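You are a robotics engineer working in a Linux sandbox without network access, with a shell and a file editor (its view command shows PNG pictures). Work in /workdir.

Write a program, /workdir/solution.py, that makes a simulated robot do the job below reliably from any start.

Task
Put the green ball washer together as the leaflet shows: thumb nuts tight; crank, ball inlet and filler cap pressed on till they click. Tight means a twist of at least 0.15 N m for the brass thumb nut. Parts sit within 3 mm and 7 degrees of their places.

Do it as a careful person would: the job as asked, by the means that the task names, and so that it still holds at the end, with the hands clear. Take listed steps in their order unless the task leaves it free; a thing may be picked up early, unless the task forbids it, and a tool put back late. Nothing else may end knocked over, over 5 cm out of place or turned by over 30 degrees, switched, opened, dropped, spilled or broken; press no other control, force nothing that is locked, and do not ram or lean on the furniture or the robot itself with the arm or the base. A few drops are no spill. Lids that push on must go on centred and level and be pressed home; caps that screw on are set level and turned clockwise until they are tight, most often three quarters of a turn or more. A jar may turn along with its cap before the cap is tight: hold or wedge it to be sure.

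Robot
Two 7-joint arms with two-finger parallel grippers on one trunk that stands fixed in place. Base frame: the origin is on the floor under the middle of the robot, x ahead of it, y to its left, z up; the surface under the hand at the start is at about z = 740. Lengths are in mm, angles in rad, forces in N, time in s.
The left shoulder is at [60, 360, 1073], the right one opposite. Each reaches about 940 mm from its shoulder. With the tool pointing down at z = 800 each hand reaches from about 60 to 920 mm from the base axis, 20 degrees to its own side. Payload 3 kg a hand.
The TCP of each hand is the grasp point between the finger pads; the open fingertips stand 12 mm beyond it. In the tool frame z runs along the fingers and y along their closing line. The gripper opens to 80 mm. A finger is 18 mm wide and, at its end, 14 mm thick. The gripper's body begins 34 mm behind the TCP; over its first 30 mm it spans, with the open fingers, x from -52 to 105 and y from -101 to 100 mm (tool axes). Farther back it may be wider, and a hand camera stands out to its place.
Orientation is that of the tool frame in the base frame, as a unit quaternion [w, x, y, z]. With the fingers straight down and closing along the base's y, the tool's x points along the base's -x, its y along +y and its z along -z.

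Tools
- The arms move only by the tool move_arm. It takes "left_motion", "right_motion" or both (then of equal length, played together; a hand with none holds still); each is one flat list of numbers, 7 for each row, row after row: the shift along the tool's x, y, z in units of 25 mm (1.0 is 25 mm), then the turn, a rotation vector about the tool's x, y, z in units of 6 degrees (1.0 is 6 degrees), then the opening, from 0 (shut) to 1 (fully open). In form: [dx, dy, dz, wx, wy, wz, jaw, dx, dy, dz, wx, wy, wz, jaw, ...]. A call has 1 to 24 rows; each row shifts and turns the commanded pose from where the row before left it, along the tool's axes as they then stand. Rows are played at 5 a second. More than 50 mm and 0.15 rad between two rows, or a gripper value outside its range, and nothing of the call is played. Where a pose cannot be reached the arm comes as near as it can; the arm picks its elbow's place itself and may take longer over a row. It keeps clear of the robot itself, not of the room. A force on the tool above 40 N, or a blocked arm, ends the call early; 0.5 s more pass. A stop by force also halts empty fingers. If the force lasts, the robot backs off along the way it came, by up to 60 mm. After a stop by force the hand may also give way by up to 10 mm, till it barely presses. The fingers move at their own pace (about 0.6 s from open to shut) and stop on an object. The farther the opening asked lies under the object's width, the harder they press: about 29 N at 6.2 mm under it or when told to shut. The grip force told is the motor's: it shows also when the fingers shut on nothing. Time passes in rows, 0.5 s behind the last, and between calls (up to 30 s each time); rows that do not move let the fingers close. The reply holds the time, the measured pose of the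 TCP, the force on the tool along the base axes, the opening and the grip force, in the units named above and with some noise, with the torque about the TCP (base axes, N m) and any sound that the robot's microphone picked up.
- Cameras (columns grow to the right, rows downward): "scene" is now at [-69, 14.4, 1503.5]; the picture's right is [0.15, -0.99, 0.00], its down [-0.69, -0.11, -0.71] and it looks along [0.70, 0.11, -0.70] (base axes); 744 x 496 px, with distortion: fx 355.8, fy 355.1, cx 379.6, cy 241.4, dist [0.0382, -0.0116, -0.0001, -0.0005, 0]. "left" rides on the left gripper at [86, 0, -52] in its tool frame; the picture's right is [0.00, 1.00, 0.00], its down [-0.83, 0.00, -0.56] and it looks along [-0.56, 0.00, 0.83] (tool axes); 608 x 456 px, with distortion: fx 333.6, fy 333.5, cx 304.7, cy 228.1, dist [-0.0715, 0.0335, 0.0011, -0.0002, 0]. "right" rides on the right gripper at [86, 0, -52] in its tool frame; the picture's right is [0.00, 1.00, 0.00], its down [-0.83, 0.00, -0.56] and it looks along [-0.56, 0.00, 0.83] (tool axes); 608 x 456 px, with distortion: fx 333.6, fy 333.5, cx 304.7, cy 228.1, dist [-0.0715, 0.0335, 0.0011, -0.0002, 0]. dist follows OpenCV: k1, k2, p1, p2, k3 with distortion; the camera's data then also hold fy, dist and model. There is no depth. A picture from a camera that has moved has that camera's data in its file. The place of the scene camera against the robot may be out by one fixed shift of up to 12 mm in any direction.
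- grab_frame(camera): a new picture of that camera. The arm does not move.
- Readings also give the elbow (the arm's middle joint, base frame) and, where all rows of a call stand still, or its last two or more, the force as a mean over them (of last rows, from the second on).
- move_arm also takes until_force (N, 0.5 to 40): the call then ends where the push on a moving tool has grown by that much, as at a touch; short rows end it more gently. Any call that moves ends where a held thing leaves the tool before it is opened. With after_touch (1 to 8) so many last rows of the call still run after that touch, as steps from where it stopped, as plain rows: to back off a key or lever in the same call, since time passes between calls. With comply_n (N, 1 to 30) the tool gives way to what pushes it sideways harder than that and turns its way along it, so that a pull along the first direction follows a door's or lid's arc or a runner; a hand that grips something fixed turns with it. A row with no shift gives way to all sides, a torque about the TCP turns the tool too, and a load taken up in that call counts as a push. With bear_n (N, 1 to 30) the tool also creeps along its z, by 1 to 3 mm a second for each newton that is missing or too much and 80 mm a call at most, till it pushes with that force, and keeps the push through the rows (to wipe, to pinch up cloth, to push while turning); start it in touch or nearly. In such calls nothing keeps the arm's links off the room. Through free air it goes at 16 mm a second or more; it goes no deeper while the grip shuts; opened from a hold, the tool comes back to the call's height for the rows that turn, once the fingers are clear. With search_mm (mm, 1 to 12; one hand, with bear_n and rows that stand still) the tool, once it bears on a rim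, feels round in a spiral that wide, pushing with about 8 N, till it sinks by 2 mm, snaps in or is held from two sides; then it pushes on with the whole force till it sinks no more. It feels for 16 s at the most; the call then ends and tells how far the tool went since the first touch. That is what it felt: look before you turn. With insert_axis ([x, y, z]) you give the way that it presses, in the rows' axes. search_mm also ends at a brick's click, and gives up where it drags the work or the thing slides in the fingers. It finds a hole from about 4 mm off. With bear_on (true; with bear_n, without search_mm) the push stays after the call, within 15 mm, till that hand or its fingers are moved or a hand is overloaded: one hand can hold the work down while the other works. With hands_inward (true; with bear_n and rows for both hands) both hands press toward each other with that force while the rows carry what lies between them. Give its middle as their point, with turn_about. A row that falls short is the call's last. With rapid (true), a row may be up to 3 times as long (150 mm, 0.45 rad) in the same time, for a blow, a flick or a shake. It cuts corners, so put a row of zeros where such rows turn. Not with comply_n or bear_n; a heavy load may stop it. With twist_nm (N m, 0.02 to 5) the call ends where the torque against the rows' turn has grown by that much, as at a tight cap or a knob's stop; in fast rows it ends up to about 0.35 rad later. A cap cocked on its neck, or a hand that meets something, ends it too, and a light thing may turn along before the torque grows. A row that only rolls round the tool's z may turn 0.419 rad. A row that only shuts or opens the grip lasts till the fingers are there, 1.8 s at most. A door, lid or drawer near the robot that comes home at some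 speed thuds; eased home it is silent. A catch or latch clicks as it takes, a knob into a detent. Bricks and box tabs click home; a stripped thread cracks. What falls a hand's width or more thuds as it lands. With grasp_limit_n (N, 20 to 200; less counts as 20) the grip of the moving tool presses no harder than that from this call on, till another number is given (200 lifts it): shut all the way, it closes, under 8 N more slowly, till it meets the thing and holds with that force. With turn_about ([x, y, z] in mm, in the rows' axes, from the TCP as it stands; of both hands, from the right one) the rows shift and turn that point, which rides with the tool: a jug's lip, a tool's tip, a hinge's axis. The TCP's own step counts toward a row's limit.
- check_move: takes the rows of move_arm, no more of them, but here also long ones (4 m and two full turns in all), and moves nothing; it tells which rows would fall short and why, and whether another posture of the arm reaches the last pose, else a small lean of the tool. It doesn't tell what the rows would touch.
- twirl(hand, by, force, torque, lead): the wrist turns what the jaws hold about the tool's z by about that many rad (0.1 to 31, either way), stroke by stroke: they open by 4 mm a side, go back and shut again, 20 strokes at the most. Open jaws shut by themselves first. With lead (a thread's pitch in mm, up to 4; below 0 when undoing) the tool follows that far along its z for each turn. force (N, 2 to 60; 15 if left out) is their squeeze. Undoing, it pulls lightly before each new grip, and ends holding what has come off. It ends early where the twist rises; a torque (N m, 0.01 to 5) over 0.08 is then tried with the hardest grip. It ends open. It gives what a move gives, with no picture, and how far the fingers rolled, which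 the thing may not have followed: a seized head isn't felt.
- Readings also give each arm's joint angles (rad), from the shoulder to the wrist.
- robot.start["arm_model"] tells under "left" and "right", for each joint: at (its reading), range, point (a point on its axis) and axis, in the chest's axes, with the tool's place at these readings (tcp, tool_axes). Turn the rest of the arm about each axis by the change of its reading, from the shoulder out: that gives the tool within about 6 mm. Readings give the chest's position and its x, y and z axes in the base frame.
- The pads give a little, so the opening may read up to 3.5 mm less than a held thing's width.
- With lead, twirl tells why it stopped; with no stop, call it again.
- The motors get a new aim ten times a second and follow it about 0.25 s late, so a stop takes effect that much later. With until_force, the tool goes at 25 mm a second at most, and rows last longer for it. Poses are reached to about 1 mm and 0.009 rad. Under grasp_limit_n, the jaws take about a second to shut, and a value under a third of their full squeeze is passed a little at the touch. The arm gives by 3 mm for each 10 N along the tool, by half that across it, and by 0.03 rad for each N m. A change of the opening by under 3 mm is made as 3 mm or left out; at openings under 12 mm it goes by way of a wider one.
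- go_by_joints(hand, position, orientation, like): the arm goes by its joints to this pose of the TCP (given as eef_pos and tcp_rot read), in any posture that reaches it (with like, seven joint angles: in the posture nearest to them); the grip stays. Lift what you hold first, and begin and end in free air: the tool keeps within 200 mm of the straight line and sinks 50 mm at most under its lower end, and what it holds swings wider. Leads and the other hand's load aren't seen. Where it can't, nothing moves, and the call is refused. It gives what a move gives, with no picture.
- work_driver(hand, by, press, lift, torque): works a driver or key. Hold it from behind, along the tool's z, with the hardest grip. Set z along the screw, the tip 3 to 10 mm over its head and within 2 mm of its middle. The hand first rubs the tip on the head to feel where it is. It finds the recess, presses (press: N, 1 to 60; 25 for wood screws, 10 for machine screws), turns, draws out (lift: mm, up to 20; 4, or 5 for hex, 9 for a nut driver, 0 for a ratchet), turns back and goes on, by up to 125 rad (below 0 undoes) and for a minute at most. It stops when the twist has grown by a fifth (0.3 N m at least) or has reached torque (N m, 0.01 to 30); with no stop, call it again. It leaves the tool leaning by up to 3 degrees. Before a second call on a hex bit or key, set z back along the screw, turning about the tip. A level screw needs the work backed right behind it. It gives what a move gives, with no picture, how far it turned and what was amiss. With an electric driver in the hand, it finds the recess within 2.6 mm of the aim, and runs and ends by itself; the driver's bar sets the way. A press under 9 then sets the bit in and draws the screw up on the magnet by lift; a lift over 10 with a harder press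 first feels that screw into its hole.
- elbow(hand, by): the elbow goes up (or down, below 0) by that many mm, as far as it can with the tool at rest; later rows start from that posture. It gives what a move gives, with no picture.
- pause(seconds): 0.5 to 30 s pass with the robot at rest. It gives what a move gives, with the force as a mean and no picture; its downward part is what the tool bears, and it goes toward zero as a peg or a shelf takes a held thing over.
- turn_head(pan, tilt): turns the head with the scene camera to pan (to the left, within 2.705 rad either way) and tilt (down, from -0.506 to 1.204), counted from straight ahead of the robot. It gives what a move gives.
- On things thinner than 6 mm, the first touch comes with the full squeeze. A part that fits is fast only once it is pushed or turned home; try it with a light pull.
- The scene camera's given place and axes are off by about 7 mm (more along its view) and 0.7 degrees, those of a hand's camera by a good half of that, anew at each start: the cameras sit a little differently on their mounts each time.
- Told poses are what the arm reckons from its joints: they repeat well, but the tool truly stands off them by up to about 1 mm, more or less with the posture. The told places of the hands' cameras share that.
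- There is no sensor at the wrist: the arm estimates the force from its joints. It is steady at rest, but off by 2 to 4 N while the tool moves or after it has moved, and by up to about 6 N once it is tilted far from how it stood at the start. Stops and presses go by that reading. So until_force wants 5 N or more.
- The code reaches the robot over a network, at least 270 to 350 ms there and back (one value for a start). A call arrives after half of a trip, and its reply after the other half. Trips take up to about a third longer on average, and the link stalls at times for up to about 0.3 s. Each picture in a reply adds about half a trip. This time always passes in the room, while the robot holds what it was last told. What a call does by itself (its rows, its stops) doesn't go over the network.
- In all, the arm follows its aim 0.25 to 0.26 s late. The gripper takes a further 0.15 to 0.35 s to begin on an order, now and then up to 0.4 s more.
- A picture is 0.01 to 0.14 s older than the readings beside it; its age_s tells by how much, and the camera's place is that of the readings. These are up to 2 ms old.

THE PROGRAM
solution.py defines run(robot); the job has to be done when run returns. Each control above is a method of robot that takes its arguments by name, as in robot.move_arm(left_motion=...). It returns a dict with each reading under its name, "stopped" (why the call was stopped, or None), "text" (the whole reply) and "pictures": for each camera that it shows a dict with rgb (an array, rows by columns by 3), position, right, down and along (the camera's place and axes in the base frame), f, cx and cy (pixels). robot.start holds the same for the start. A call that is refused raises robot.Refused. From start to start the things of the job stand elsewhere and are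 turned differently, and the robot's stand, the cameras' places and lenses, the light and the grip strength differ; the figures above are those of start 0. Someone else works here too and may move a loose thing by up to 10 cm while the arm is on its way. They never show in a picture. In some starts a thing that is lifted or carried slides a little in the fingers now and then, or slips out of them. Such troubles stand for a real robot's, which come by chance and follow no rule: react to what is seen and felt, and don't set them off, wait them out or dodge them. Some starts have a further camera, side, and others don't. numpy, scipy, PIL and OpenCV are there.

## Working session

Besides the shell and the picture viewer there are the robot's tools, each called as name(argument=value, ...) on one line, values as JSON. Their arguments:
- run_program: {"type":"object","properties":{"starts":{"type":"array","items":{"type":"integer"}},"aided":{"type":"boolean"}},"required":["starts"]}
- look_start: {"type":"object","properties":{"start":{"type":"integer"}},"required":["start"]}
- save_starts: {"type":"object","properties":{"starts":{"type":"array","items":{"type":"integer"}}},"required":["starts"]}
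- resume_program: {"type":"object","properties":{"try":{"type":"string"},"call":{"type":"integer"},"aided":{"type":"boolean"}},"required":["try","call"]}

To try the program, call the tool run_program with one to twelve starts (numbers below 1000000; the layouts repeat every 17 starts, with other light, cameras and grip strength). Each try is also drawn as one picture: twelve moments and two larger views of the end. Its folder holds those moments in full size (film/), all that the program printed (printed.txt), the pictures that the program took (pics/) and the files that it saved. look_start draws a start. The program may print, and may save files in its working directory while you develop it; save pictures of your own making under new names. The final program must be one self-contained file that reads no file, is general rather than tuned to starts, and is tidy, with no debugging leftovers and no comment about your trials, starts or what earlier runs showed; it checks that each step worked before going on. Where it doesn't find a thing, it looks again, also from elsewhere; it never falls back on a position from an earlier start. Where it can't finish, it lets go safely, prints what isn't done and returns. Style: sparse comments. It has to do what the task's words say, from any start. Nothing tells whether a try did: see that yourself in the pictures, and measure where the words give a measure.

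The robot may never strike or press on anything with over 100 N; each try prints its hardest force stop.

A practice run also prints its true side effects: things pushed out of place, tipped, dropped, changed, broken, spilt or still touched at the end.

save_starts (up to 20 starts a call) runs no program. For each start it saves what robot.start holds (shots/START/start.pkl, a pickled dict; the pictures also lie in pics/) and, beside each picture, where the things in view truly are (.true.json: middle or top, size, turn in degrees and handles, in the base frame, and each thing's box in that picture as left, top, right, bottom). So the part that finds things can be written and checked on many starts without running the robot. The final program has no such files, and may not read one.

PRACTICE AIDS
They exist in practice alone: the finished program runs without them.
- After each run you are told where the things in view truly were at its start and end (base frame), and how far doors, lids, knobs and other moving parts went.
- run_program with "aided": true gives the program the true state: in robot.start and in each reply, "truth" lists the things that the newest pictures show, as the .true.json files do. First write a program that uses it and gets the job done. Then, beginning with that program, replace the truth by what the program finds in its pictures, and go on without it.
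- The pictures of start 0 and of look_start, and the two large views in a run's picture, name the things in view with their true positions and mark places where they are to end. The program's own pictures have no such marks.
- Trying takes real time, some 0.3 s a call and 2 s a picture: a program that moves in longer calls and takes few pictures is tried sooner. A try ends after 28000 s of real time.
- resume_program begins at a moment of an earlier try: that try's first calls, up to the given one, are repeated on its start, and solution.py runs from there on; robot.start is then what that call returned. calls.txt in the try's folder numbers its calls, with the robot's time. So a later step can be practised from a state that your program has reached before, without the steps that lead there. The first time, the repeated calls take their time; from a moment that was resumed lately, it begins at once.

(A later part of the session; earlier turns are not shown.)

```bash
cd /workdir; cat src/i_job.py; cat dev/harness.py dev/x4.py dev/x7.py dev/log.sh dev/sub.py dev/show.py dev/tp.py
```

```text
# ---------------------------------------------------------------- handling parts

class Job:
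    def __init__(self, robot):
        self.bench = Bench(robot)
        self.steps = leaflet_steps()

    def prepare(self):
        bench = self.bench
        bench.find_fixtures()
        for arm in bench.arms[::-1]:
            bench.calibrate(arm)
            bench.survey(arm, 0, 2)
        for arm in bench.arms:
            bench.survey(arm, 2, None)

    def fetch(self, seat):
        """Looks closely at the part that suits a seat best and picks it up."""
        bench = self.bench
        if seat.kind in bench.missing():
            bench.seek(seat.kind, next((p for kind, p in bench.mistakes[::-1] if kind is seat.kind), bench.tub.middle))
        if not bench.loose(seat.kind):
            raise Trouble(f'no {seat.kind.name} was found')
        plan = plan_for(bench, bench.loose(seat.kind), seat)
        if plan is None:
            raise Trouble(f'no way to bring the {seat.kind.name} to its seat')
        arm, grip, kind = plan.arm, plan.grip, seat.kind
        tool = plan.start @ grip.pose
        hover = shift(z=max(45, bench.level + CLEAR + 16 - tool[2, 3])) @ tool
        arm.jaw = min(80, grip.width + 12)
        bench.travel(arm, hover)
        seen = [t for t in bench.observe(arm) if t.kind is kind and distance(t.pose, plan.start) < 10]
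        pose = seen and kind.nearest(seen[0].pose, plan.start)
        if not seen or angle(pose, plan.start) > 12:
            raise Trouble(f'the {kind.name} is not where it was')
        thing, tool = seen[0], pose @ grip.pose
        if room_for(bench, tool, arm.jaw, bench.cloud(thing))[1] < 1.5:
            raise Trouble(f'no room to take the {kind.name}')
        arm.move(placed(tool, (*tool[:2, 3], arm.aim[2, 3])), 30)
        if arm.feel(tool, 10) > 3:
            arm.move(hover, 40)
            raise Trouble(f'the hand met something at the {kind.name}')
        arm.set_jaw(0)
        if not -5 < arm.opening - grip.width < 3:
            arm.set_jaw(grip.width + 12)
            arm.move(hover, 40)
            raise Trouble(f'the fingers missed the {kind.name}')
        held = inv(arm.pose) @ pose
        arm.held, arm.grip, thing.state = thing, between(held, placed(inv(grip.pose), held[:3, 3]), 0.5), 'held'
        arm.grip[1, 3] = inv(grip.pose)[1, 3]
        arm.width = grip.width
        self.check_grip(arm, bench.look(arm))
        if thing.rest:
            bench.things.append(thing.rest)
            thing.rest = None
        arm.play(line(arm.aim, shift(z=24) @ arm.aim, 30) + line(shift(z=24) @ arm.aim, shift(z=25) @ hover, 80))
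        self.check_grip(arm, bench.look(arm))
        return plan

    def check_grip(self, arm, view):
        """Measures how the held part sits in the fingers, going by its known height in them."""
        thing, tool = arm.held, inv(arm.mount)
        if arm.opening < arm.width - 5:
            raise Trouble(f'the {thing.kind.name} slipped out')
        up = inv(view.pose)[:3, 2]
        about = pose_of(apply(tool @ arm.grip, thing.kind.solid.middle), np.c_[np.cross(tool[:3, 1], up), tool[:3, 1], up])
        T, share = fit_pose(view, thing, tool @ arm.grip, (1.5, 0.3, 0.03, 0.3, 0.5, 0.3), (7, 5, 3, 2, 2), about)
        arm.grip = arm.mount @ T
        view.blockers[-1] = (thing, thing.kind.solid, T)
        return share

    def tub_near(self, view, seat):
        """Brings the tub's pose up to date from a view, truest round a seat."""
        bench = self.bench
        about = bench.tub.pose @ shift(*seat.pose[:3, 3])
        bodies = [t for t in bench.things if t is bench.tub or t.kind is LID and t.state == 'seated']

        def moved(x):
            return about @ shift(*x[:2]) @ rz(x[2]) @ inv(about)

        x, shares = fit_edges([(view, t, t.kind.solid, lambda x, t=t: view.local(moved(x) @ t.pose)) for t in bodies],
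                              (2, 2, 0.5), (8, 5, 3, 2, 2))
        print('     washer', x, np.round(shares, 2))
        if max(shares) > 0.35:
            for thing in bench.things:
                if thing is bench.tub or thing.state == 'seated':
                    thing.pose = moved(x) @ thing.pose
                    note(view, thing, view.local(thing.pose)) if thing in bodies else None
        return bench.tub.pose

    def let_go(self, arm, state, rise=60):
        thing = arm.held
        thing.pose, thing.state = arm.pose @ arm.grip, state
        arm.held = None
        arm.set_jaw(arm.width + 6)
        arm.play(line(arm.aim, shift(z=20) @ arm.aim, 30) + line(shift(z=20) @ arm.aim, shift(z=rise) @ arm.aim, 80))

    def set_down(self, arm, pose):
        bench, thing = self.bench, arm.held
        bench.travel(arm, shift(z=CLEAR - 4) @ pose @ inv(arm.grip))
        bench.observe(arm)
        self.check_grip(arm, bench.look(arm))
        tool = pose @ inv(arm.grip)
        arm.feel(shift(z=3) @ tool, 10)
        arm.feel(shift(z=-1) @ tool, 6, 5)
        self.let_go(arm, 'loose', CLEAR)
        thing.pose, thing.range = pose, np.inf

    def insert(self, arm, seat, pose):
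        bench, thing = self.bench, arm.held
        way = bench.tub.pose[:3, :3] @ seat.way

        def out(length):
            return shift(*way * length) @ pose @ inv(arm.grip)

        bench.travel(arm, out(seat.entry + 10))
        for _ in range(3):
            view = bench.look(arm)
            self.check_grip(arm, view)
            pose = seat.kind.nearest(self.tub_near(view, seat) @ seat.pose, pose)
            if distance(out(seat.entry + 10), arm.pose) < 2.5 and angle(out(0), arm.pose) < 1.5:
                break
            arm.move(out(seat.entry + 10), 25)
        arm.line_up(out(seat.entry + 3), way); print('above', P6(out(seat.entry + 3) @ DOWN), 'miss', (arm.pose - out(seat.entry + 3))[:3, 3])
        rise, gap = room_for(bench, out(0), arm.width + 6, bench.cloud(), seat.drop)
        arm.feel(shift(*way * (rise - seat.entry - 3)) @ arm.aim, 8)
        left = (arm.pose - out(0))[:3, 3] @ way; print('rise', rise, gap, 'left', left)
        if seat.kind is NUT:
            self.screw(arm, seat, pose)
        elif left > max(seat.drop, seat.entry - 4) + 1:
            arm.play([arm.aim] * 3, True, bear_n=8, search_mm=3, insert_axis=[float(v) for v in -way @ arm.aim[:3, :3]])
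            arm.aim = arm.pose
            print('searched', (arm.pose - out(0))[:3, 3])
        if seat.press:
            arm.feel(shift(*-way * 12) @ arm.aim, 12 if seat.kind is CRANK else 30, 10); print('pressed', (arm.pose - out(0))[:3, 3])
            self.check_grip(arm, bench.look(arm))
        self.let_go(arm, 'seated', seat.entry + 25 - rise)
        thing.pose, seat.thing = pose, thing
        view = bench.look(arm)
        fit_pose(view, thing, view.local(self.tub_near(view, seat) @ seat.pose), (1, 1, 3, 2, 2, 2), (6, 4, 3, 2))
        if seat.kind is CRANK:
            tool = bench.tub.pose @ shift(0, -98.3, 72) @ rz(90) @ DOWN
            arm.jaw = 0
            bench.travel(arm, shift(y=-22) @ tool); bench.look(arm)
            arm.feel(shift(y=6) @ tool, 30, 10); print('pushed', (arm.pose - tool)[:3, 3])
            arm.move(shift(y=-22) @ tool, 40); self.tub_near(bench.look(arm), seat)
        seat.done = True

    def install(self, seat):
        for _ in range(6):
            try:
                plan = self.fetch(seat)
                if not plan.direct:
                    self.set_down(plan.arm, plan.stop)
                    continue
                return self.insert(plan.arm, seat, plan.stop)
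            except Trouble as trouble:
                print(trouble)
                if any(arm.held for arm in self.bench.arms):
                    raise
        raise Trouble('gave up')
# ======== DEV HARNESS ========
import pickle, time, io, base64, sys, traceback, os
np.set_printoptions(suppress=True, precision=2, linewidth=200)
KINDS = {k.name: k for k in list(globals().values()) if isinstance(k, Kind)}
PICS = []
_print = print
_log = open('log.txt', 'w')
def print(*a, file=None, **k):
    _print(*a, file=_log, flush=True, **k)
    if a and str(a[0]).startswith(('END', '!!', 'Not', 'Done')): _print(*a, **k)
VERBOSE = globals().get('VERBOSE', 1)
def P6(T): return f"[{T[0,3]:.1f} {T[1,3]:.1f} {T[2,3]:.1f} | " + ' '.join(f'{a:.1f}' for a in np.degrees(rotvec(T))) + ']'
class Spy:
    def __init__(s, robot, n=0):
        s.r = robot; s.start = robot.start; s.Refused = robot.Refused; s.n = n; s.t = 0; s.truth = robot.start.get('truth'); s.hard = 0
    def __getattr__(s, name):
        f = getattr(s.r, name)
        def call(**k):
            o = f(**k); s.n += 1
            s.t = o.get('t', s.t)
            if o.get('truth'): s.truth = o['truth']
            if name == 'grab_frame':
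                o['pictures'][k['camera']]['no'] = s.n; PICS.append(s.n)
                if VERBOSE: print(f"  #{s.n} pic {k['camera']}")
            elif 'left_eef_pos' in o:
                h = k.get('hand') or ('left' if 'left_motion' in k else 'right')
                extra = {a: (round(b, 3) if isinstance(b, float) else b) for a, b in k.items() if 'motion' not in a and a not in ('hand', 'like', 'position', 'orientation')}
                lines = [l for l in o['text'].split('\n') if not l.startswith(('t:', 'left_', 'right_', 'chest', 'head', 'stops so')) and 'joints allow' not in l and l.strip()]
                if VERBOSE or o['stopped'] or lines:
                    print(f"  #{s.n} {s.t:.0f}s {name[:4]} {h[0]} n{len(k.get(h + '_motion', [])) // 7} {o[h + '_eef_pos']} F{o[h + '_wrist_force']} {'M' + str(o[h + '_moment']) if 'twist_nm' in k or name != 'move_arm' else ''} o{o[h + '_opening']} g{o[h + '_finger_force']} q3 {o[h + '_joint angles'][2]:.1f}", extra or '', ' '.join(lines).replace('the force on the tool changed by as much as was asked; the commanded pose now lies on the row', 'TOUCH').replace("'s line, as far along as the tool got", '')[:400])
            return o
        return call
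class Pk(pickle.Pickler):
    def persistent_id(s, o):
        if isinstance(o, Kind): return 'K' + o.name
        if isinstance(o, Spy): return 'robot'
        if isinstance(o, type) and o.__name__ in globals() and globals()[o.__name__] is o and o.__name__ not in ('Rotation',): return 'C' + o.__name__
def checkpoint(obj, spy, tag):
    b = io.BytesIO(); Pk(b).dump((spy.n, obj)); open(f'state_{spy.n:04d}_{tag}.pkl', 'wb').write(b.getvalue())
def restore(data, spy):
    class U(pickle.Unpickler):
        def persistent_load(s, i): return spy if i == 'robot' else KINDS[i[1:]] if i[0] == 'K' else globals()[i[1:]]
    n, obj = U(io.BytesIO(data)).load(); spy.n = n
    return obj
_vinit = View.__init__
def _v(self, picture, level=740.0):
    _vinit(self, picture, level); self.no = picture.get('no', 0)
View.__init__ = _v
FITS = []
def note(view, thing, T, tag=''):
    FITS.append((view.no, thing.kind.name, T, tag, [(getattr(getattr(o, 'kind', None), 'name', 'finger'), B) for o, s, B in view.blockers if o is not thing]))
_fit_pose = fit_pose
def fit_pose(view, thing, T, *a, **k):
    R, share = _fit_pose(view, thing, T, *a, **k)
    note(view, thing, R, f'{share:.2f}')
    m = shift(*thing.kind.solid.middle)
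    if VERBOSE: print(f"     fit {thing.kind.name} {P6(inv(T @ m) @ R @ m)} share {share:.2f} like {likeness(view, thing, thing.kind.solid, R):.2f}")
    return R, share
_spot = spot
def spot(sight, kind, allowed):
    r = _spot(sight, kind, allowed)
    if r[0] and r[1] + r[2] > 1.0:
        print(f"     spot {kind.name} {r[0].middle.round(1)} yaw {heading(r[0].pose):.0f} {r[1]:.2f}+{r[2]:.2f} vis {in_sight(sight.view, None, kind.solid, r[0].pose):.2f} range {np.linalg.norm(r[0].middle - sight.view.pose[:3, 3]):.0f}")
        note(sight.view, r[0], sight.view.local(r[0].pose), f'spot {r[1]:.2f}+{r[2]:.2f}')
    return r
_observe = Bench.observe
def _o(self, arm, *a, **k):
    before = {t: t.middle for t in self.things}; t0 = time.process_time()
    r = _observe(self, arm, *a, **k)
    print(f"     observe {time.process_time() - t0:.1f}s", ' '.join(f"{t.kind.name.split()[-1][:4]}{np.linalg.norm(t.middle - before[t]):.1f}" if t in before else '+' + t.kind.name for t in r), ' '.join(f'LOST {t.kind.name} {p}' for t, p in before.items() if not any(u.kind is t.kind and np.linalg.norm(u.middle - p) < 6 for u in self.things)))
    return r
Bench.observe = _o
_cal = Bench.calibrate
_fit_edges = fit_edges
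def fit_edges(sightings, slack, *a, **k):
    x, sh = _fit_edges(sightings, slack, *a, **k)
    if len(slack) >= 10: print('     joint', x[:10], np.round(sh, 2))
    return x, sh
def _c(self, arm):
    _cal(self, arm); print('CAL', arm.name, P6(arm.camera_error), 'tub', P6(self.tub.pose), 'leaflet', P6(self.leaflet.pose))
Bench.calibrate = _c
_plan_for = plan_for
def plan_for(bench, things, seat, *a, **k):
    t0 = time.process_time(); p = _plan_for(bench, things, seat, *a, **k)
    print(f'PLAN {seat.name} {time.process_time() - t0:.1f}s', p and f"cost {p.cost:.1f} {p.arm.name} w{p.grip.width} from {P6(p.start)} to {P6(p.stop)} direct {p.direct} tool {P6(p.start @ p.grip.pose @ DOWN)} -> {P6(p.stop @ p.grip.pose @ DOWN)}")
    return p
_run = globals().get('run')
def run(robot):
    spy = Spy(robot); t0 = time.time(); c0 = time.process_time()
    try:
        if 'STATE' in globals():
            obj = restore(base64.b64decode(STATE), spy)
            for arm in getattr(obj, 'bench', obj).arms:
                was = arm.pose
                if 'left_eef_pos' in robot.start: arm.read(robot.start)
                else: arm.read(robot.pause(seconds=0.5)); spy.n += 1
                assert distance(was, arm.pose) < 3, f'replay drifted {arm.name} {distance(was, arm.pose):.0f}'
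            for a, b in zip(sum(obj.steps, []), sum(leaflet_steps(), [])): a.__dict__.update({k: v for k, v in b.__dict__.items() if k not in ('thing', 'done')})
            resumed(obj, spy)
        else:
            globals().get('main', _run)(spy)
    except Exception:
        print('!!', traceback.format_exc()[-900:])
    pickle.dump((PICS, FITS), open('fits.pkl', 'wb'))
    print(f'END calls {spy.n} robot time {spy.t:.0f} real {time.time() - t0:.0f} cpu {time.process_time() - c0:.0f}')
SEATS = globals().get('SEATS', (0, 99))
def work(j, spy):
    seats = [s for step in j.steps for s in step]
    for i, s in enumerate(seats[:SEATS[1]]):
        if not s.done:
            print('=====', s.name); j.install(s); checkpoint(j, spy, f's{i}')
    for a in j.bench.arms: j.bench.park(a)
def main(spy):
    j = Job(spy); j.prepare(); checkpoint(j, spy, 'survey'); work(j, spy)
def resumed(j, spy): work(j, spy)
def screw(self, arm, seat, pose):
    bench = self.bench
    def high(): return ((arm.pose @ arm.grip) - pose)[:3, 3]
    self.check_grip(arm, bench.look(arm)); print('high', high())
    if seat.name.startswith('near right'):
        for _ in range(2):
            arm.read(bench.robot.twirl(hand=arm.name, by=31, force=15, torque=0.2, lead=1.0))
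            arm.aim, arm.jaw = arm.pose, arm.opening
            print('high', high())
            if 'nothing' in arm.text or 'hard' in arm.text or 'tight' in arm.text: break
        return
    axis = shift(*pose[:3, 3])
    def turned(T, deg, dz): return shift(z=dz) @ axis @ rz(deg) @ inv(axis) @ T
    for n in range(30):
        start = arm.aim
        stopped = arm.play([turned(start, -a, -a / 360) for a in np.arange(8, 97, 8)], True, twist_nm=0.2)
        print('high', high())
        if stopped:
            bench.robot.pause(seconds=0.5); break
        arm.set_jaw(30)
        if n < 2: bench.look(arm)
        arm.play([turned(start, -a, -96 / 360) for a in np.arange(88, -1, -8)], True)
        arm.set_jaw(0)
        if arm.opening < 15: break
Job.screw = screw
SEATS = (0, 11)
#!/bin/bash
# log.sh RUN [from-regex] : compact log
sed -n "/${2:-=====}/,\$p" /workdir/runs/$1*/log.txt | grep -v ' pic ' | sed "s/{'until_force': \([0-9.]*\)}/u\1/; s/ q3 [-0-9.]*//; s/ move / /; s/, / /g; s/  */ /g" | cut -c1-${W:-190}
def sub(p,a,b):
    p='/workdir/src/'+[f for f in __import__('os').listdir('/workdir/src') if f.startswith(p)][0] if len(p)==1 else p
    s=open(p).read(); assert s.count(a)>=1,(p,a); open(p,'w').write(s.replace(a,b))
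"""show.py RUN call[w|c] ... : overlays of the fits made in those pictures (w whole picture, c colour classes)"""
exec(open('/workdir/dev/lib.py').read())
KINDS={k.name:k for k in list(globals().values()) if isinstance(k,Kind)}
def load_run(run):
    d=glob.glob(f'/workdir/runs/{run}*')[0]
    pics,fits=pickle.load(open(d+'/fits.pkl','rb'))
    files=[f[:-4] for f in sorted(glob.glob(d+'/pics/*.png'),key=lambda f:int(f.split('/')[-1].split('_')[0])) if not f.split('/')[-1].startswith('000')]
    return dict(zip(pics[::-1],files[::-1])),fits
def view_of(files,fits,no):
    v=loadv(files[no],False); v.name=str(no); v.no=no
    for n,k,T,tag,bl in fits:
        if n==no: v.blockers=[(k2,KINDS[k2].solid if k2 in KINDS else FINGER,B) for k2,B in bl]; break
    return v
if __name__=='__main__':
    files,fits=load_run(sys.argv[1]); ims=[]; n=len(sys.argv)-2; size=760 if n<=2 else 600 if n<=6 else 420
    for a in sys.argv[2:]:
        no=int(a.rstrip('wcnl')); v=view_of(files,fits,no)
        mine=[f for f in fits if f[0]==no]
        if 'l' in a: mine=mine[-1:]
        if 'c' in a: ims.append(cv2.resize(PAL[v.colours][::-1,::-1],None,fx=size/608,fy=size/608,interpolation=cv2.INTER_NEAREST)); continue
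        pts=[]
        for _,k,T,tag,bl in mine:
            v.blockers=[(k2,KINDS[k2].solid if k2 in KINDS else FINGER,B) for k2,B in bl]
            q=apply(T,KINDS[k].solid.seen_edges(inv(T)[:3,3])[0]); pts.append(v.project(q[v.shows(q,'me')]))
        uv=np.concatenate(pts) if pts else np.zeros((0,2))
        lo,hi=(np.zeros(2),v.size*1.) if 'w' in a or not len(uv) else (uv.min(0)-25,uv.max(0)+25)
        k=size/(hi-lo).max()
        im=cv2.warpAffine(bright(v),np.array([[-k,0,hi[0]*k],[0,-k,hi[1]*k]]),tuple(((hi-lo)*k).astype(int)),flags=cv2.INTER_CUBIC)
        if 'n' not in a:
            for p in uv: cv2.circle(im,tuple(np.round((hi-p)*k*16).astype(int)),8 if k<2 else 13,(0,0,255),-1,cv2.LINE_AA,4)
        cv2.putText(im,a+' '+' '.join(f[3] for f in mine[-2:]),(3,14),0,.5,(0,255,255),1); ims.append(im)
    mont(ims,min(n,2 if n in (2,4) else 3 if n<=9 else 4),'/workdir/v/a.png')
"""offline planning test on the true layouts"""
exec(open('/workdir/dev/lib.py').read()); exec(open('/workdir/dev/truth.py').read())
def P6(T): return f"[{T[0,3]:.0f} {T[1,3]:.0f} {T[2,3]:.0f}|" + ' '.join(f'{a:.0f}' for a in np.degrees(rotvec(T))) + ']'
class R: pass
L=pickle.load(open('/workdir/dev/leaflets.pkl','rb')); L.update({1:shift(935,150,740),7:shift(938,0,740)@rz(4),8:shift(930,-40,740),9:shift(930,150,740),15:shift(920,190,740)})
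def world(st):
    r=R(); r.start=pickle.load(open(f'/workdir/shots/{st}/start.pkl','rb'))
    j=Job(r); b=j.bench
    b.tub=Thing(TUB,shift(720,150 if st in (7,9,12,14) else 50,740),'fixed'); b.leaflet=Thing(LEAFLET,L[st],'fixed'); b.things=[b.tub,b.leaflet]
    for k,p,yaw in truth_of(st):
        if any(t.kind is k and np.linalg.norm(t.middle[:2]-p[:2])<5 for t in b.things): continue
        stand,_,rest=k.stands[0]; base=shift(p[0],p[1],740)@rz(yaw)@shift(*-apply(stand,k.solid.middle)[:2])
        b.things.append(Thing(k,base@stand,'loose',rest and Thing(rest,base,'fixed')))
        b.ground+=[p[:2]+12*np.array(w) for w in ((1,0),(-1,0),(0,1),(0,-1))]
    return j
if __name__=='__main__':
  for st in map(int,sys.argv[1:]):
    j=world(st); b=j.bench; out=[]; t0=time.time()
    for step in j.steps:
        for seat in step:
            for n in range(4):
                if not b.loose(seat.kind): out.append(seat.name+' unseen'); break
                p=plan_for(b,b.loose(seat.kind),seat) if seat.kind.grips else None
                th=p.thing if p else b.loose(seat.kind)[0]
                if th.rest: b.things.append(th.rest); th.rest=None
                if p:
                    T=p.stop@p.grip.pose; tilt=np.degrees(np.arccos(-T[2,2]))
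                    out.append(f"{''.join(w[0] for w in seat.name.split())}:{p.arm.name[0]}{p.cost:.0f}/t{tilt:.0f}"+(f"r{room_for(b,T,p.grip.width+6,b.cloud(),seat.drop)[0]:.0f}" if p.direct else f"@{p.stop[0,3]:.0f},{p.stop[1,3]:.0f}"))
                elif seat.kind.grips: out.append(seat.name.upper()+' NONE')
                if p is None or p.direct: th.pose,th.state=b.tub.pose@seat.pose,'seated'; break
                th.pose=p.stop
    print(st,f'{time.time()-t0:.0f}s',' '.join(out))
```

View /workdir/start0/pics/000_scene.png

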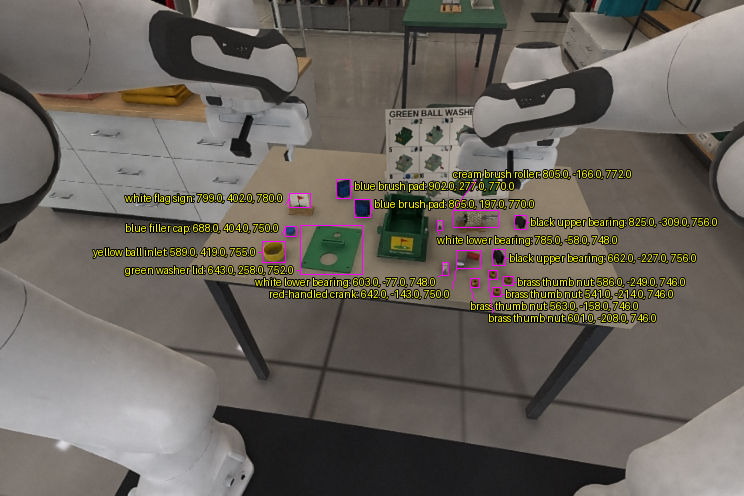

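```bash
cd /workdir; ls runs; W=330 dev/log.sh 018 "===== filler" | head -60; ls runs/018*/ | head -30
```

```text
002_start1
003_start0
004_start0
005_start0
006_start7
007_start0
008_start0
009_start0
010_start0
010_start7
011_start0
012_start9
013_start0
014_start0
015_start0
016_start0
017_start0
018_start0
019_start0
020_start0
021_start0
===== filler cap
PLAN filler cap 0.4s cost 2.6 left w30 from [685.9 401.8 740.1 | 0.0 0.0 -0.0] to [774.0 49.3 837.1 | 0.0 0.0 -30.0] direct True tool [685.9 401.8 762.1 | -0.0 -0.0 -0.0] -> [774.0 49.3 859.1 | -0.0 -0.0 -30.0]
 #303 784s l n15 [686.2 402.3 870.1] F[-2.8 -2.3 1.0] o42.0 g0.1 
 #304 786s l n6 [686.5 401.6 841.6] F[-2.4 -1.5 -1.2] o42.0 g0.0 u12.0 
 spot filler cap [686.1 403. 750.1] yaw 0 0.86+0.66 vis 1.00 range 168
 observe 0.1s sign0.6 +filler cap 
 #306 788s l n1 [686.0 403.0 841.6] F[-2.2 -1.7 -1.1] o42.0 g0.1 
 #307 792s l n16 [686.0 403.2 761.4] F[-1.6 -2.4 -0.3] o42.0 g0.1 u10 
 #308 794s l n1 [686.0 403.3 761.5] F[-1.5 -2.2 -0.1] o28.6 g29.0 
 #309 798s l n12 [686.4 401.8 865.6] F[-3.5 -1.7 0.3] o28.6 g29.1 
 fit filler cap [1.5 0.1 -0.5 | 0.1 1.8 -0.0] share 0.52 like 0.88
 #311 803s l n17 [772.3 50.1 898.5] F[-1.7 -2.1 -0.5] o28.6 g28.7 
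 #312 805s l n5 [772.6 50.4 875.1] F[-1.6 -0.7 1.2] o28.6 g29.5 u12.0 
 fit filler cap [1.1 -0.0 -1.0 | 0.1 -3.1 0.0] share 0.69 like 0.91
 fit tub [0.0 -0.0 0.0 | 0.0 0.0 -0.0] share 0.00 like 0.00
 #314 807s l n1 [772.1 50.5 877.1] F[-1.7 -1.2 0.7] o28.6 g29.1 
 fit filler cap [0.7 -0.0 -0.5 | -0.1 -1.0 0.0] share 0.79 like 0.90
 fit tub [0.0 0.0 -0.0 | 0.0 -0.0 0.0] share 0.00 like 0.00
 #316 809s l n2 [771.8 50.9 869.4] F[-1.9 0.1 0.8] o28.6 g28.9 
above [771.5 50.8 870.7 | 0.4 2.2 -30.0] miss [ 0.29 0.07 -1.26]
 #317 810s l n2 [772.1 50.8 866.5] F[-1.3 -2.1 0.5] o28.6 g28.5 u8 stopped in row 2 (left hand): TOUCH's line as far along as the tool got
rise 0.0 4.190092 left 5.843933383128956
 #318 815s l n3 [774.3 50.8 861.1] F[-3.0 -0.7 3.4] o28.6 g28.6 {'bear_n': 8 'search_mm': 3 'insert_axis': [-0.038350927245446954 0.002313740684141742 0.9992616539142589]} the left tool went since the first touch: [2.0 0.3 -5.3] stopped in row 3 (left hand): it sank and bears again or is held from two sides; the commanded pose i
searched [ 2.79 -0.03 0.44]
 #319 817s l n6 [775.7 50.2 860.4] F[-7.9 0.6 19.1] o28.6 g29.5 u30 
pressed [ 4.19 -0.63 -0.26]
 fit filler cap [-0.0 -0.1 0.0 | -0.1 0.5 -0.0] share 0.74 like 0.90
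 #321 820s l n1 [775.9 50.2 860.9] F[-2.0 -0.6 0.9] o35.6 g0.1 
 #322 822s l n5 [775.1 50.5 880.4] F[-1.1 -0.3 0.5] o35.6 g0.1 
 fit tub [-0.0 -0.0 -0.0 | -0.0 -0.0 0.0] share 0.00 like 0.00
 fit filler cap [0.7 0.4 0.4 | -0.5 -0.1 -0.1] share 0.29 like 0.76
===== ball inlet
PLAN ball inlet 0.3s cost 1.6 left w58 from [588.2 418.4 740.1 | 0.0 0.0 -0.0] to [672.0 49.4 837.1 | 0.0 0.0 -30.0] direct True tool [588.2 418.4 764.1 | -0.0 -0.0 -0.0] -> [672.0 49.4 861.1 | -0.0 -0.0 -30.0]
 #324 828s l n19 [588.3 418.1 899.8] F[-1.0 -1.4 -0.5] o69.7 g0.1 
 #325 831s l n12 [588.3 418.4 840.7] F[-1.1 -0.4 0.9] o69.7 g0.1 u12.0 
 spot ball inlet [588.4 418.3 755.6] yaw -0 0.89+0.81 vis 1.00 range 164
 observe 0.1s +ball inlet 
 #327 833s l n1 [588.2 418.3 840.9] F[-0.7 0.0 0.7] o69.7 g0.1 
 #328 837s l n16 [588.4 418.4 764.3] F[-1.9 -0.4 0.1] o69.7 g0.1 u10 
 #329 839s l n1 [588.3 418.4 764.4] F[-1.9 -0.5 0.1] o57.1 g28.6 
 #330 842s l n11 [588.2 418.5 828.3] F[-0.5 -2.0 -0.4] o4.5 g0.0 stopped in row 8 (left hand): the held thing left the tool; the commanded pose is now the measured one
the ball inlet slipped out
!! Traceback (most recent call last):
 File "solution.py" line 1645 in run
 globals().get('main' _run)(spy)
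 ~~~~~~~~~~~~~~~~~~~~~~~~~~~^^^^^
 File "solution.py" line 1660 in main
 j = Job(spy); j.prepare(); checkpoint(j spy 'survey'); work(j spy)
 ~~~~^^^^^^^^
 File "solution.py" line 1657 in work
 print('=====' s.name); j.install(s); checkpoint(j spy f's{i}')
 ~~~~~~~~~^^^
 File "solution.py" line 1533 in install
 plan = self.fetch(seat)
 File "solution.py" line 1447 in fetch
 self.check_grip(arm bench.look(arm))
 ~~~~~~~~~~~~~~~^^^^^^^^^^^^^^^^^^^^^^
 File "solution.py" line 1454 in check_grip
 raise Trouble(f'the {thing.kind.name} slipped out')
<run_path>.Trouble: the ball inlet slipped out
calls.txt
film
film.png
fits.pkl
log.txt
pics
printed.txt
solution.py
state_0036_survey.pkl
state_0052_s0.pkl
state_0071_s1.pkl
state_0090_s2.pkl
state_0128_s3.pkl
state_0147_s4.pkl
state_0163_s5.pkl
state_0178_s6.pkl
state_0203_s7.pkl
state_0220_s8.pkl
state_0242_s9.pkl
state_0262_s10.pkl
state_0281_s11.pkl
state_0302_s12.pkl
state_0323_s13.pkl
```

```bash
cd /workdir; W=260 dev/log.sh 021 "=====" | head -70
```

```text
(no output)
```

```bash
cd /workdir; W=220 dev/log.sh 020 "." | head -50; echo ......; W=220 dev/log.sh 021 "." | head -50; cat dev/x8.py
```

```text
 #241 639s r n24 [644.1 -12.2 894.4] F[-0.7 -0.7 0.9] o31.1 g0.1 right hand out of reach approached as far as the arm can: row 6 (row 6: joint 7 at its end (1 is at the shoulder); short by 0.0 mm and 0.087 rad)
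 #242 640s r n20 [644.5 -12.3 894.0] F[-1.1 -0.2 1.1] o31.1 g0.0 u12.0 right hand out of reach approached as far as the arm can: row 1 (row 1: joint 7 at its end (1 is at the shoulder); short by 2.0 mm and 0.122 rad)
!! Traceback (most recent call last):
 File "solution.py" line 1653 in run
 resumed(obj spy)
 ~~~~~~~^^^^^^^^^^
 File "solution.py" line 1670 in resumed
 arm.play([tool(yaw-7.5),tool(yaw-15)],True); print(' Mz',arm.moment[2],'Fz',arm.force[2] arm.opening)
 ~~~~~~~~^^^^^^^^^^^^^^^^^^^^^^^^^^^^^^^^^^^
 File "solution.py" line 1019 in play
 stopped = self.read(self.robot.move_arm(**{self.name + '_motion': rows} **how))['stopped']
 ~~~~~~~~~~~~~~~~~~~^^^^^^^^^^^^^^^^^^^^^^^^^^^^^^^^^^^^^^^^
 File "solution.py" line 1573 in call
 o = f(**k); s.n += 1
 ~~~~~~~~~~~~^^
Refused: row 1 steps farther than a row can; nothing moved

END calls 243 robot time 642 real 2 cpu 0
......
[ 0.76 0.61 -0.25 1.67 0.17 0.88 2.04] -91.62070605655227
[ 0.26 0.62 0.32 1.68 -0.23 0.89 -0.9 ]
 Mz 0.1 Fz 1.6 19.9
 Mz 0.15 Fz -0.1 19.9
 Mz 0.06 Fz 0.4 19.9
 Mz 0.22 Fz -1.2 19.9
 Mz 0.04 Fz 0.5 19.9
 Mz 0.01 Fz -0.1 19.9
 Mz 0.07 Fz -0.2 19.9
 Mz 0.04 Fz -0.6 19.9
 Mz 0.01 Fz -0.6 19.9
 Mz 0.05 Fz 0.4 19.9
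[{'name': 'brass thumb nut' 'centre': [645.0 -13.0 851.0] 'size': [22.0 22.0 12.0] 'yaw': 6.0 'tilt': 0 'foot_top_z': [845.0 857.0]} {'name': 'brass thumb nut' 'centre': [586.0 -249.0 746.0] 'size': [22.0 22.0 12.0] 'yaw
 free Mz -0.07
 Mz 0.08 Fz 0.2 21.0
 Mz -0.05 Fz -0.2 21.0
 Mz 0.0 Fz -0.2 21.0
 Mz -0.13 Fz -1.0 21.0
 Mz 0.1 Fz 0.7 21.0
 Mz 0.05 Fz -0.4 19.9
 Mz 0.22 Fz 0.2 19.9
 Mz 0.28 Fz -0.2 20.7
 Mz 0.1 Fz 0.0 21.0
 Mz -0.08 Fz 1.1 20.2
[{'name': 'brass thumb nut' 'centre': [644.0 -13.0 851.0] 'size': [22.0 22.0 12.0] 'yaw': -87.0 'tilt': 0 'foot_top_z': [845.0 857.0]} {'name': 'brass thumb nut' 'centre': [586.0 -249.0 746.0] 'size': [22.0 22.0 12.0] 'y
 free Mz 0.17
 Mz 0.12 Fz -0.4 20.2
 Mz 0.33 Fz -1.0 20.7
 Mz 0.18 Fz 0.2 21.0
 Mz -0.09 Fz -0.2 20.2
 Mz 0.24 Fz -0.4 20.7
 Mz -0.1 Fz 0.0 21.0
 Mz 0.02 Fz 1.4 20.2
 Mz 0.35 Fz 0.0 20.7
 Mz -0.02 Fz -0.5 21.0
 Mz 0.02 Fz 0.3 20.2
[{'name': 'brass thumb nut' 'centre': [644.0 -13.0 851.0] 'size': [22.0 22.0 12.0] 'yaw': -88.0 'tilt': 0 'foot_top_z': [845.0 857.0]} {'name': 'brass thumb nut' 'centre': [586.0 -249.0 746.0] 'size': [22.0 22.0 12.0] 'y
 free Mz 0.06
END calls 285 robot time 708 real 109 cpu 0
def resumed(j, spy):
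    b=j.bench; arm=b.arms[1]; seat=j.steps[6][0]; pose=b.tub.pose@seat.pose
    axis=shift(*pose[:3,3])
    def tool(yaw): return axis@shift(z=15.5)@rz(yaw)@DOWN
    print(arm.joints, heading(arm.pose@DOWN)); arm.jaw=30; y=heading(arm.pose@DOWN)%360-360
    arm.play([shift(z=38)@tool(a) for a in np.linspace(y,90,40)]); print(arm.joints); arm.feel(tool(90))
    for n in range(3):
        arm.set_jaw(0)
        for yaw in range(90,-60,-15):
            arm.play([tool(yaw-7.5),tool(yaw-15)],True); print('   Mz',arm.moment[2],'Fz',arm.force[2], arm.opening)
        o=spy.grab_frame(camera='right'); print([t for t in o.get('truth',[]) if 'nut' in t['name']])
        arm.set_jaw(30); arm.play([tool(y) for y in range(-50,91,20)],True); print('   free Mz',arm.moment[2])
VERBOSE=0
```

```bash
cd /workdir; W=250 dev/log.sh 018 "===== crank" | head -48; cat runs/018*/printed.txt | tail -30 | cut -c1-400
```

```text
===== crank
PLAN crank 0.1s cost 1.7 right w19.4 from [627.2 -111.9 750.0 | -11.2 -89.5 -11.2] to [719.0 -19.0 807.5 | -0.0 -90.0 -0.0] direct True tool [658.2 -160.6 755.0 | 0.0 -0.0 75.7] -> [761.0 -58.5 812.5 | 0.0 -0.0 90.0]
 #179 399s r n13 [658.6 -161.1 869.4] F[-0.4 1.8 0.4] o31.9 g0.1 
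 #180 401s r n6 [658.7 -160.5 840.3] F[-0.5 -0.4 1.7] o31.9 g0.0 u12.0 
 spot thumb nut [ 541. -215. 746.1] yaw -0 0.88+0.58 vis 0.83 range 180
 observe 0.1s cran1.1 nut0.7 nut0.4 +thumb nut 
 #182 402s r n1 [659.7 -160.3 840.4] F[-1.5 -0.9 1.6] o31.9 g0.0 
 #183 407s r n18 [659.7 -160.8 754.1] F[0.2 -2.0 0.0] o31.9 g0.1 u10 
 #184 408s r n1 [660.3 -160.9 753.9] F[0.2 -2.0 -0.1] o18.5 g28.9 
 #185 412s r n12 [658.9 -160.4 865.5] F[-0.7 -0.9 -0.8] o18.5 g29.5 
 fit crank [0.3 0.2 -0.1 | -0.1 0.0 1.5] share 0.88 like 0.76
 #187 414s r n6 [761.2 -82.0 853.6] F[1.1 -2.2 0.0] o18.5 g29.2 
 #188 417s r n9 [760.9 -83.1 811.2] F[0.3 -0.7 0.9] o18.5 g29.0 u12.0 
 fit crank [0.2 -0.2 -0.0 | -0.1 0.3 0.3] share 0.82 like 0.68
 fit tub [0.7 0.5 0.1 | 0.0 -0.0 -0.1] share 0.63 like 0.79
 #190 419s r n2 [761.4 -75.4 811.4] F[-0.7 -1.4 0.1] o18.5 g29.3 
 #191 421s r n3 [761.5 -75.4 811.0] F[0.4 1.0 0.3] o18.5 g28.9 
above [761.4 -75.2 810.8 | 1.2 -1.5 90.1] miss [ 0.1 -0.21 0.23]
 #192 422s r n4 [761.7 -59.8 810.2] F[-0.6 -4.9 -0.4] o18.5 g28.7 u8 
rise 0.0 11.731654 left 1.609117427411115
 #193 425s r n7 [762.5 -56.6 810.2] F[-0.2 -3.2 -0.4] o18.5 g28.8 u12 heard: snap stopped in row 7 (right hand): TOUCH's line as far along as the tool got
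pressed [ 1.09 1.59 -0.57]
 fit crank [0.3 -0.9 0.0 | 0.4 0.5 0.3] share 0.83 like 0.70
 #195 427s r n1 [761.3 -55.8 810.3] F[-1.9 -1.0 -0.4] o25.5 g0.0 
 #196 430s r n8 [761.3 -56.0 849.3] F[-0.5 -1.8 -1.1] o25.5 g0.1 
 fit tub [0.8 0.5 0.4 | 0.0 -0.0 -0.0] share 0.65 like 0.82
 fit crank [-0.5 -0.1 0.2 | 0.6 -1.7 0.8] share 0.24 like 0.12
 #198 432s r n5 [718.9 -70.5 855.3] F[0.3 -0.4 -0.5] o0.0 g22.3 
 #199 435s r n9 [719.3 -70.3 812.0] F[-1.8 -0.8 0.2] o0.0 g22.8 u12.0 
 #201 440s r n14 [719.8 -46.4 812.1] F[-1.2 -9.2 0.4] o0.0 g23.1 u30 
pushed [0.84 2.52 0.04]
 #202 441s r n4 [719.1 -70.5 812.0] F[-0.1 -0.1 0.7] o0.0 g22.8 
 fit tub [0.6 0.8 0.0 | 0.0 -0.0 0.0] share 0.59 like 0.76
===== lid
PLAN lid 0.1s cost 0.6 left w70.6 from [641.9 256.4 740.1 | 0.0 0.0 -0.7] to [719.0 49.4 839.1 | 0.0 0.0 -0.0] direct True tool [647.9 256.3 760.1 | -0.0 -0.0 -0.7] -> [725.0 49.4 859.1 | -0.0 -0.0 -0.0]
 #204 448s r n23 [429.9 -470.0 1020.2] F[-0.2 -1.8 0.2] o0.0 g22.7 
 #205 451s l n13 [648.4 255.6 840.7] F[-1.3 -1.0 0.0] o79.8 g0.0 
 spot lid [627.6 258. 752.6] yaw -1 0.62+0.45 vis 0.86 range 156
 observe 0.3s cap1.7 lid1.4 
 #207 453s l n1 [646.9 257.9 840.7] F[-1.4 0.0 1.2] o79.8 g0.1 
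 #208 458s l n17 [647.4 257.5 759.8] F[-1.9 -2.5 1.5] o79.8 g0.2 u10 
 #209 460s l n1 [647.5 257.7 759.4] F[-3.7 -1.9 4.6] o70.0 g28.7 
 #210 463s l n12 [647.6 256.8 865.0] F[-1.3 0.2 -1.6] o70.0 g29.2 
 fit lid [2.0 0.0 -0.2 | 0.1 0.1 -0.1] share 0.88 like 0.91
 #212 467s l n13 [722.8 48.8 899.3] F[-2.1 -0.3 -2.4] o70.0 g28.8 
 #213 469s l n3 [723.0 49.4 886.0] F[-2.5 -1.7 -1.8] o70.0 g28.6 u12.0 
 fit lid [-0.0 0.0 -0.0 | 0.0 -0.0 0.1] share 0.87 like 0.96
 fit tub [-0.0 0.0 -0.0 | 0.0 0.0 -0.0] share 0.00 like 0.00
!! Traceback (most recent call last):
  File "solution.py", line 1645, in run
    globals().get('main', _run)(spy)
    ~~~~~~~~~~~~~~~~~~~~~~~~~~~^^^^^
  File "solution.py", line 1660, in main
    j = Job(spy); j.prepare(); checkpoint(j, spy, 'survey'); work(j, spy)
                                                             ~~~~^^^^^^^^
  File "solution.py", line 1657, in work
    print('=====', s.name); j.install(s); checkpoint(j, spy, f's{i}')
                            ~~~~~~~~~^^^
  File "solution.py", line 1533, in install
    plan = self.fetch(seat)
  File "solution.py", line 1447, in fetch
    self.check_grip(arm, bench.look(arm))
    ~~~~~~~~~~~~~~~^^^^^^^^^^^^^^^^^^^^^^
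  File "solution.py", line 1454, in check_grip
    raise Trouble(f'the {thing.kind.name} slipped out')
<run_path>.Trouble: the ball inlet slipped out

END calls 331 robot time 842 real 636 cpu 28
```

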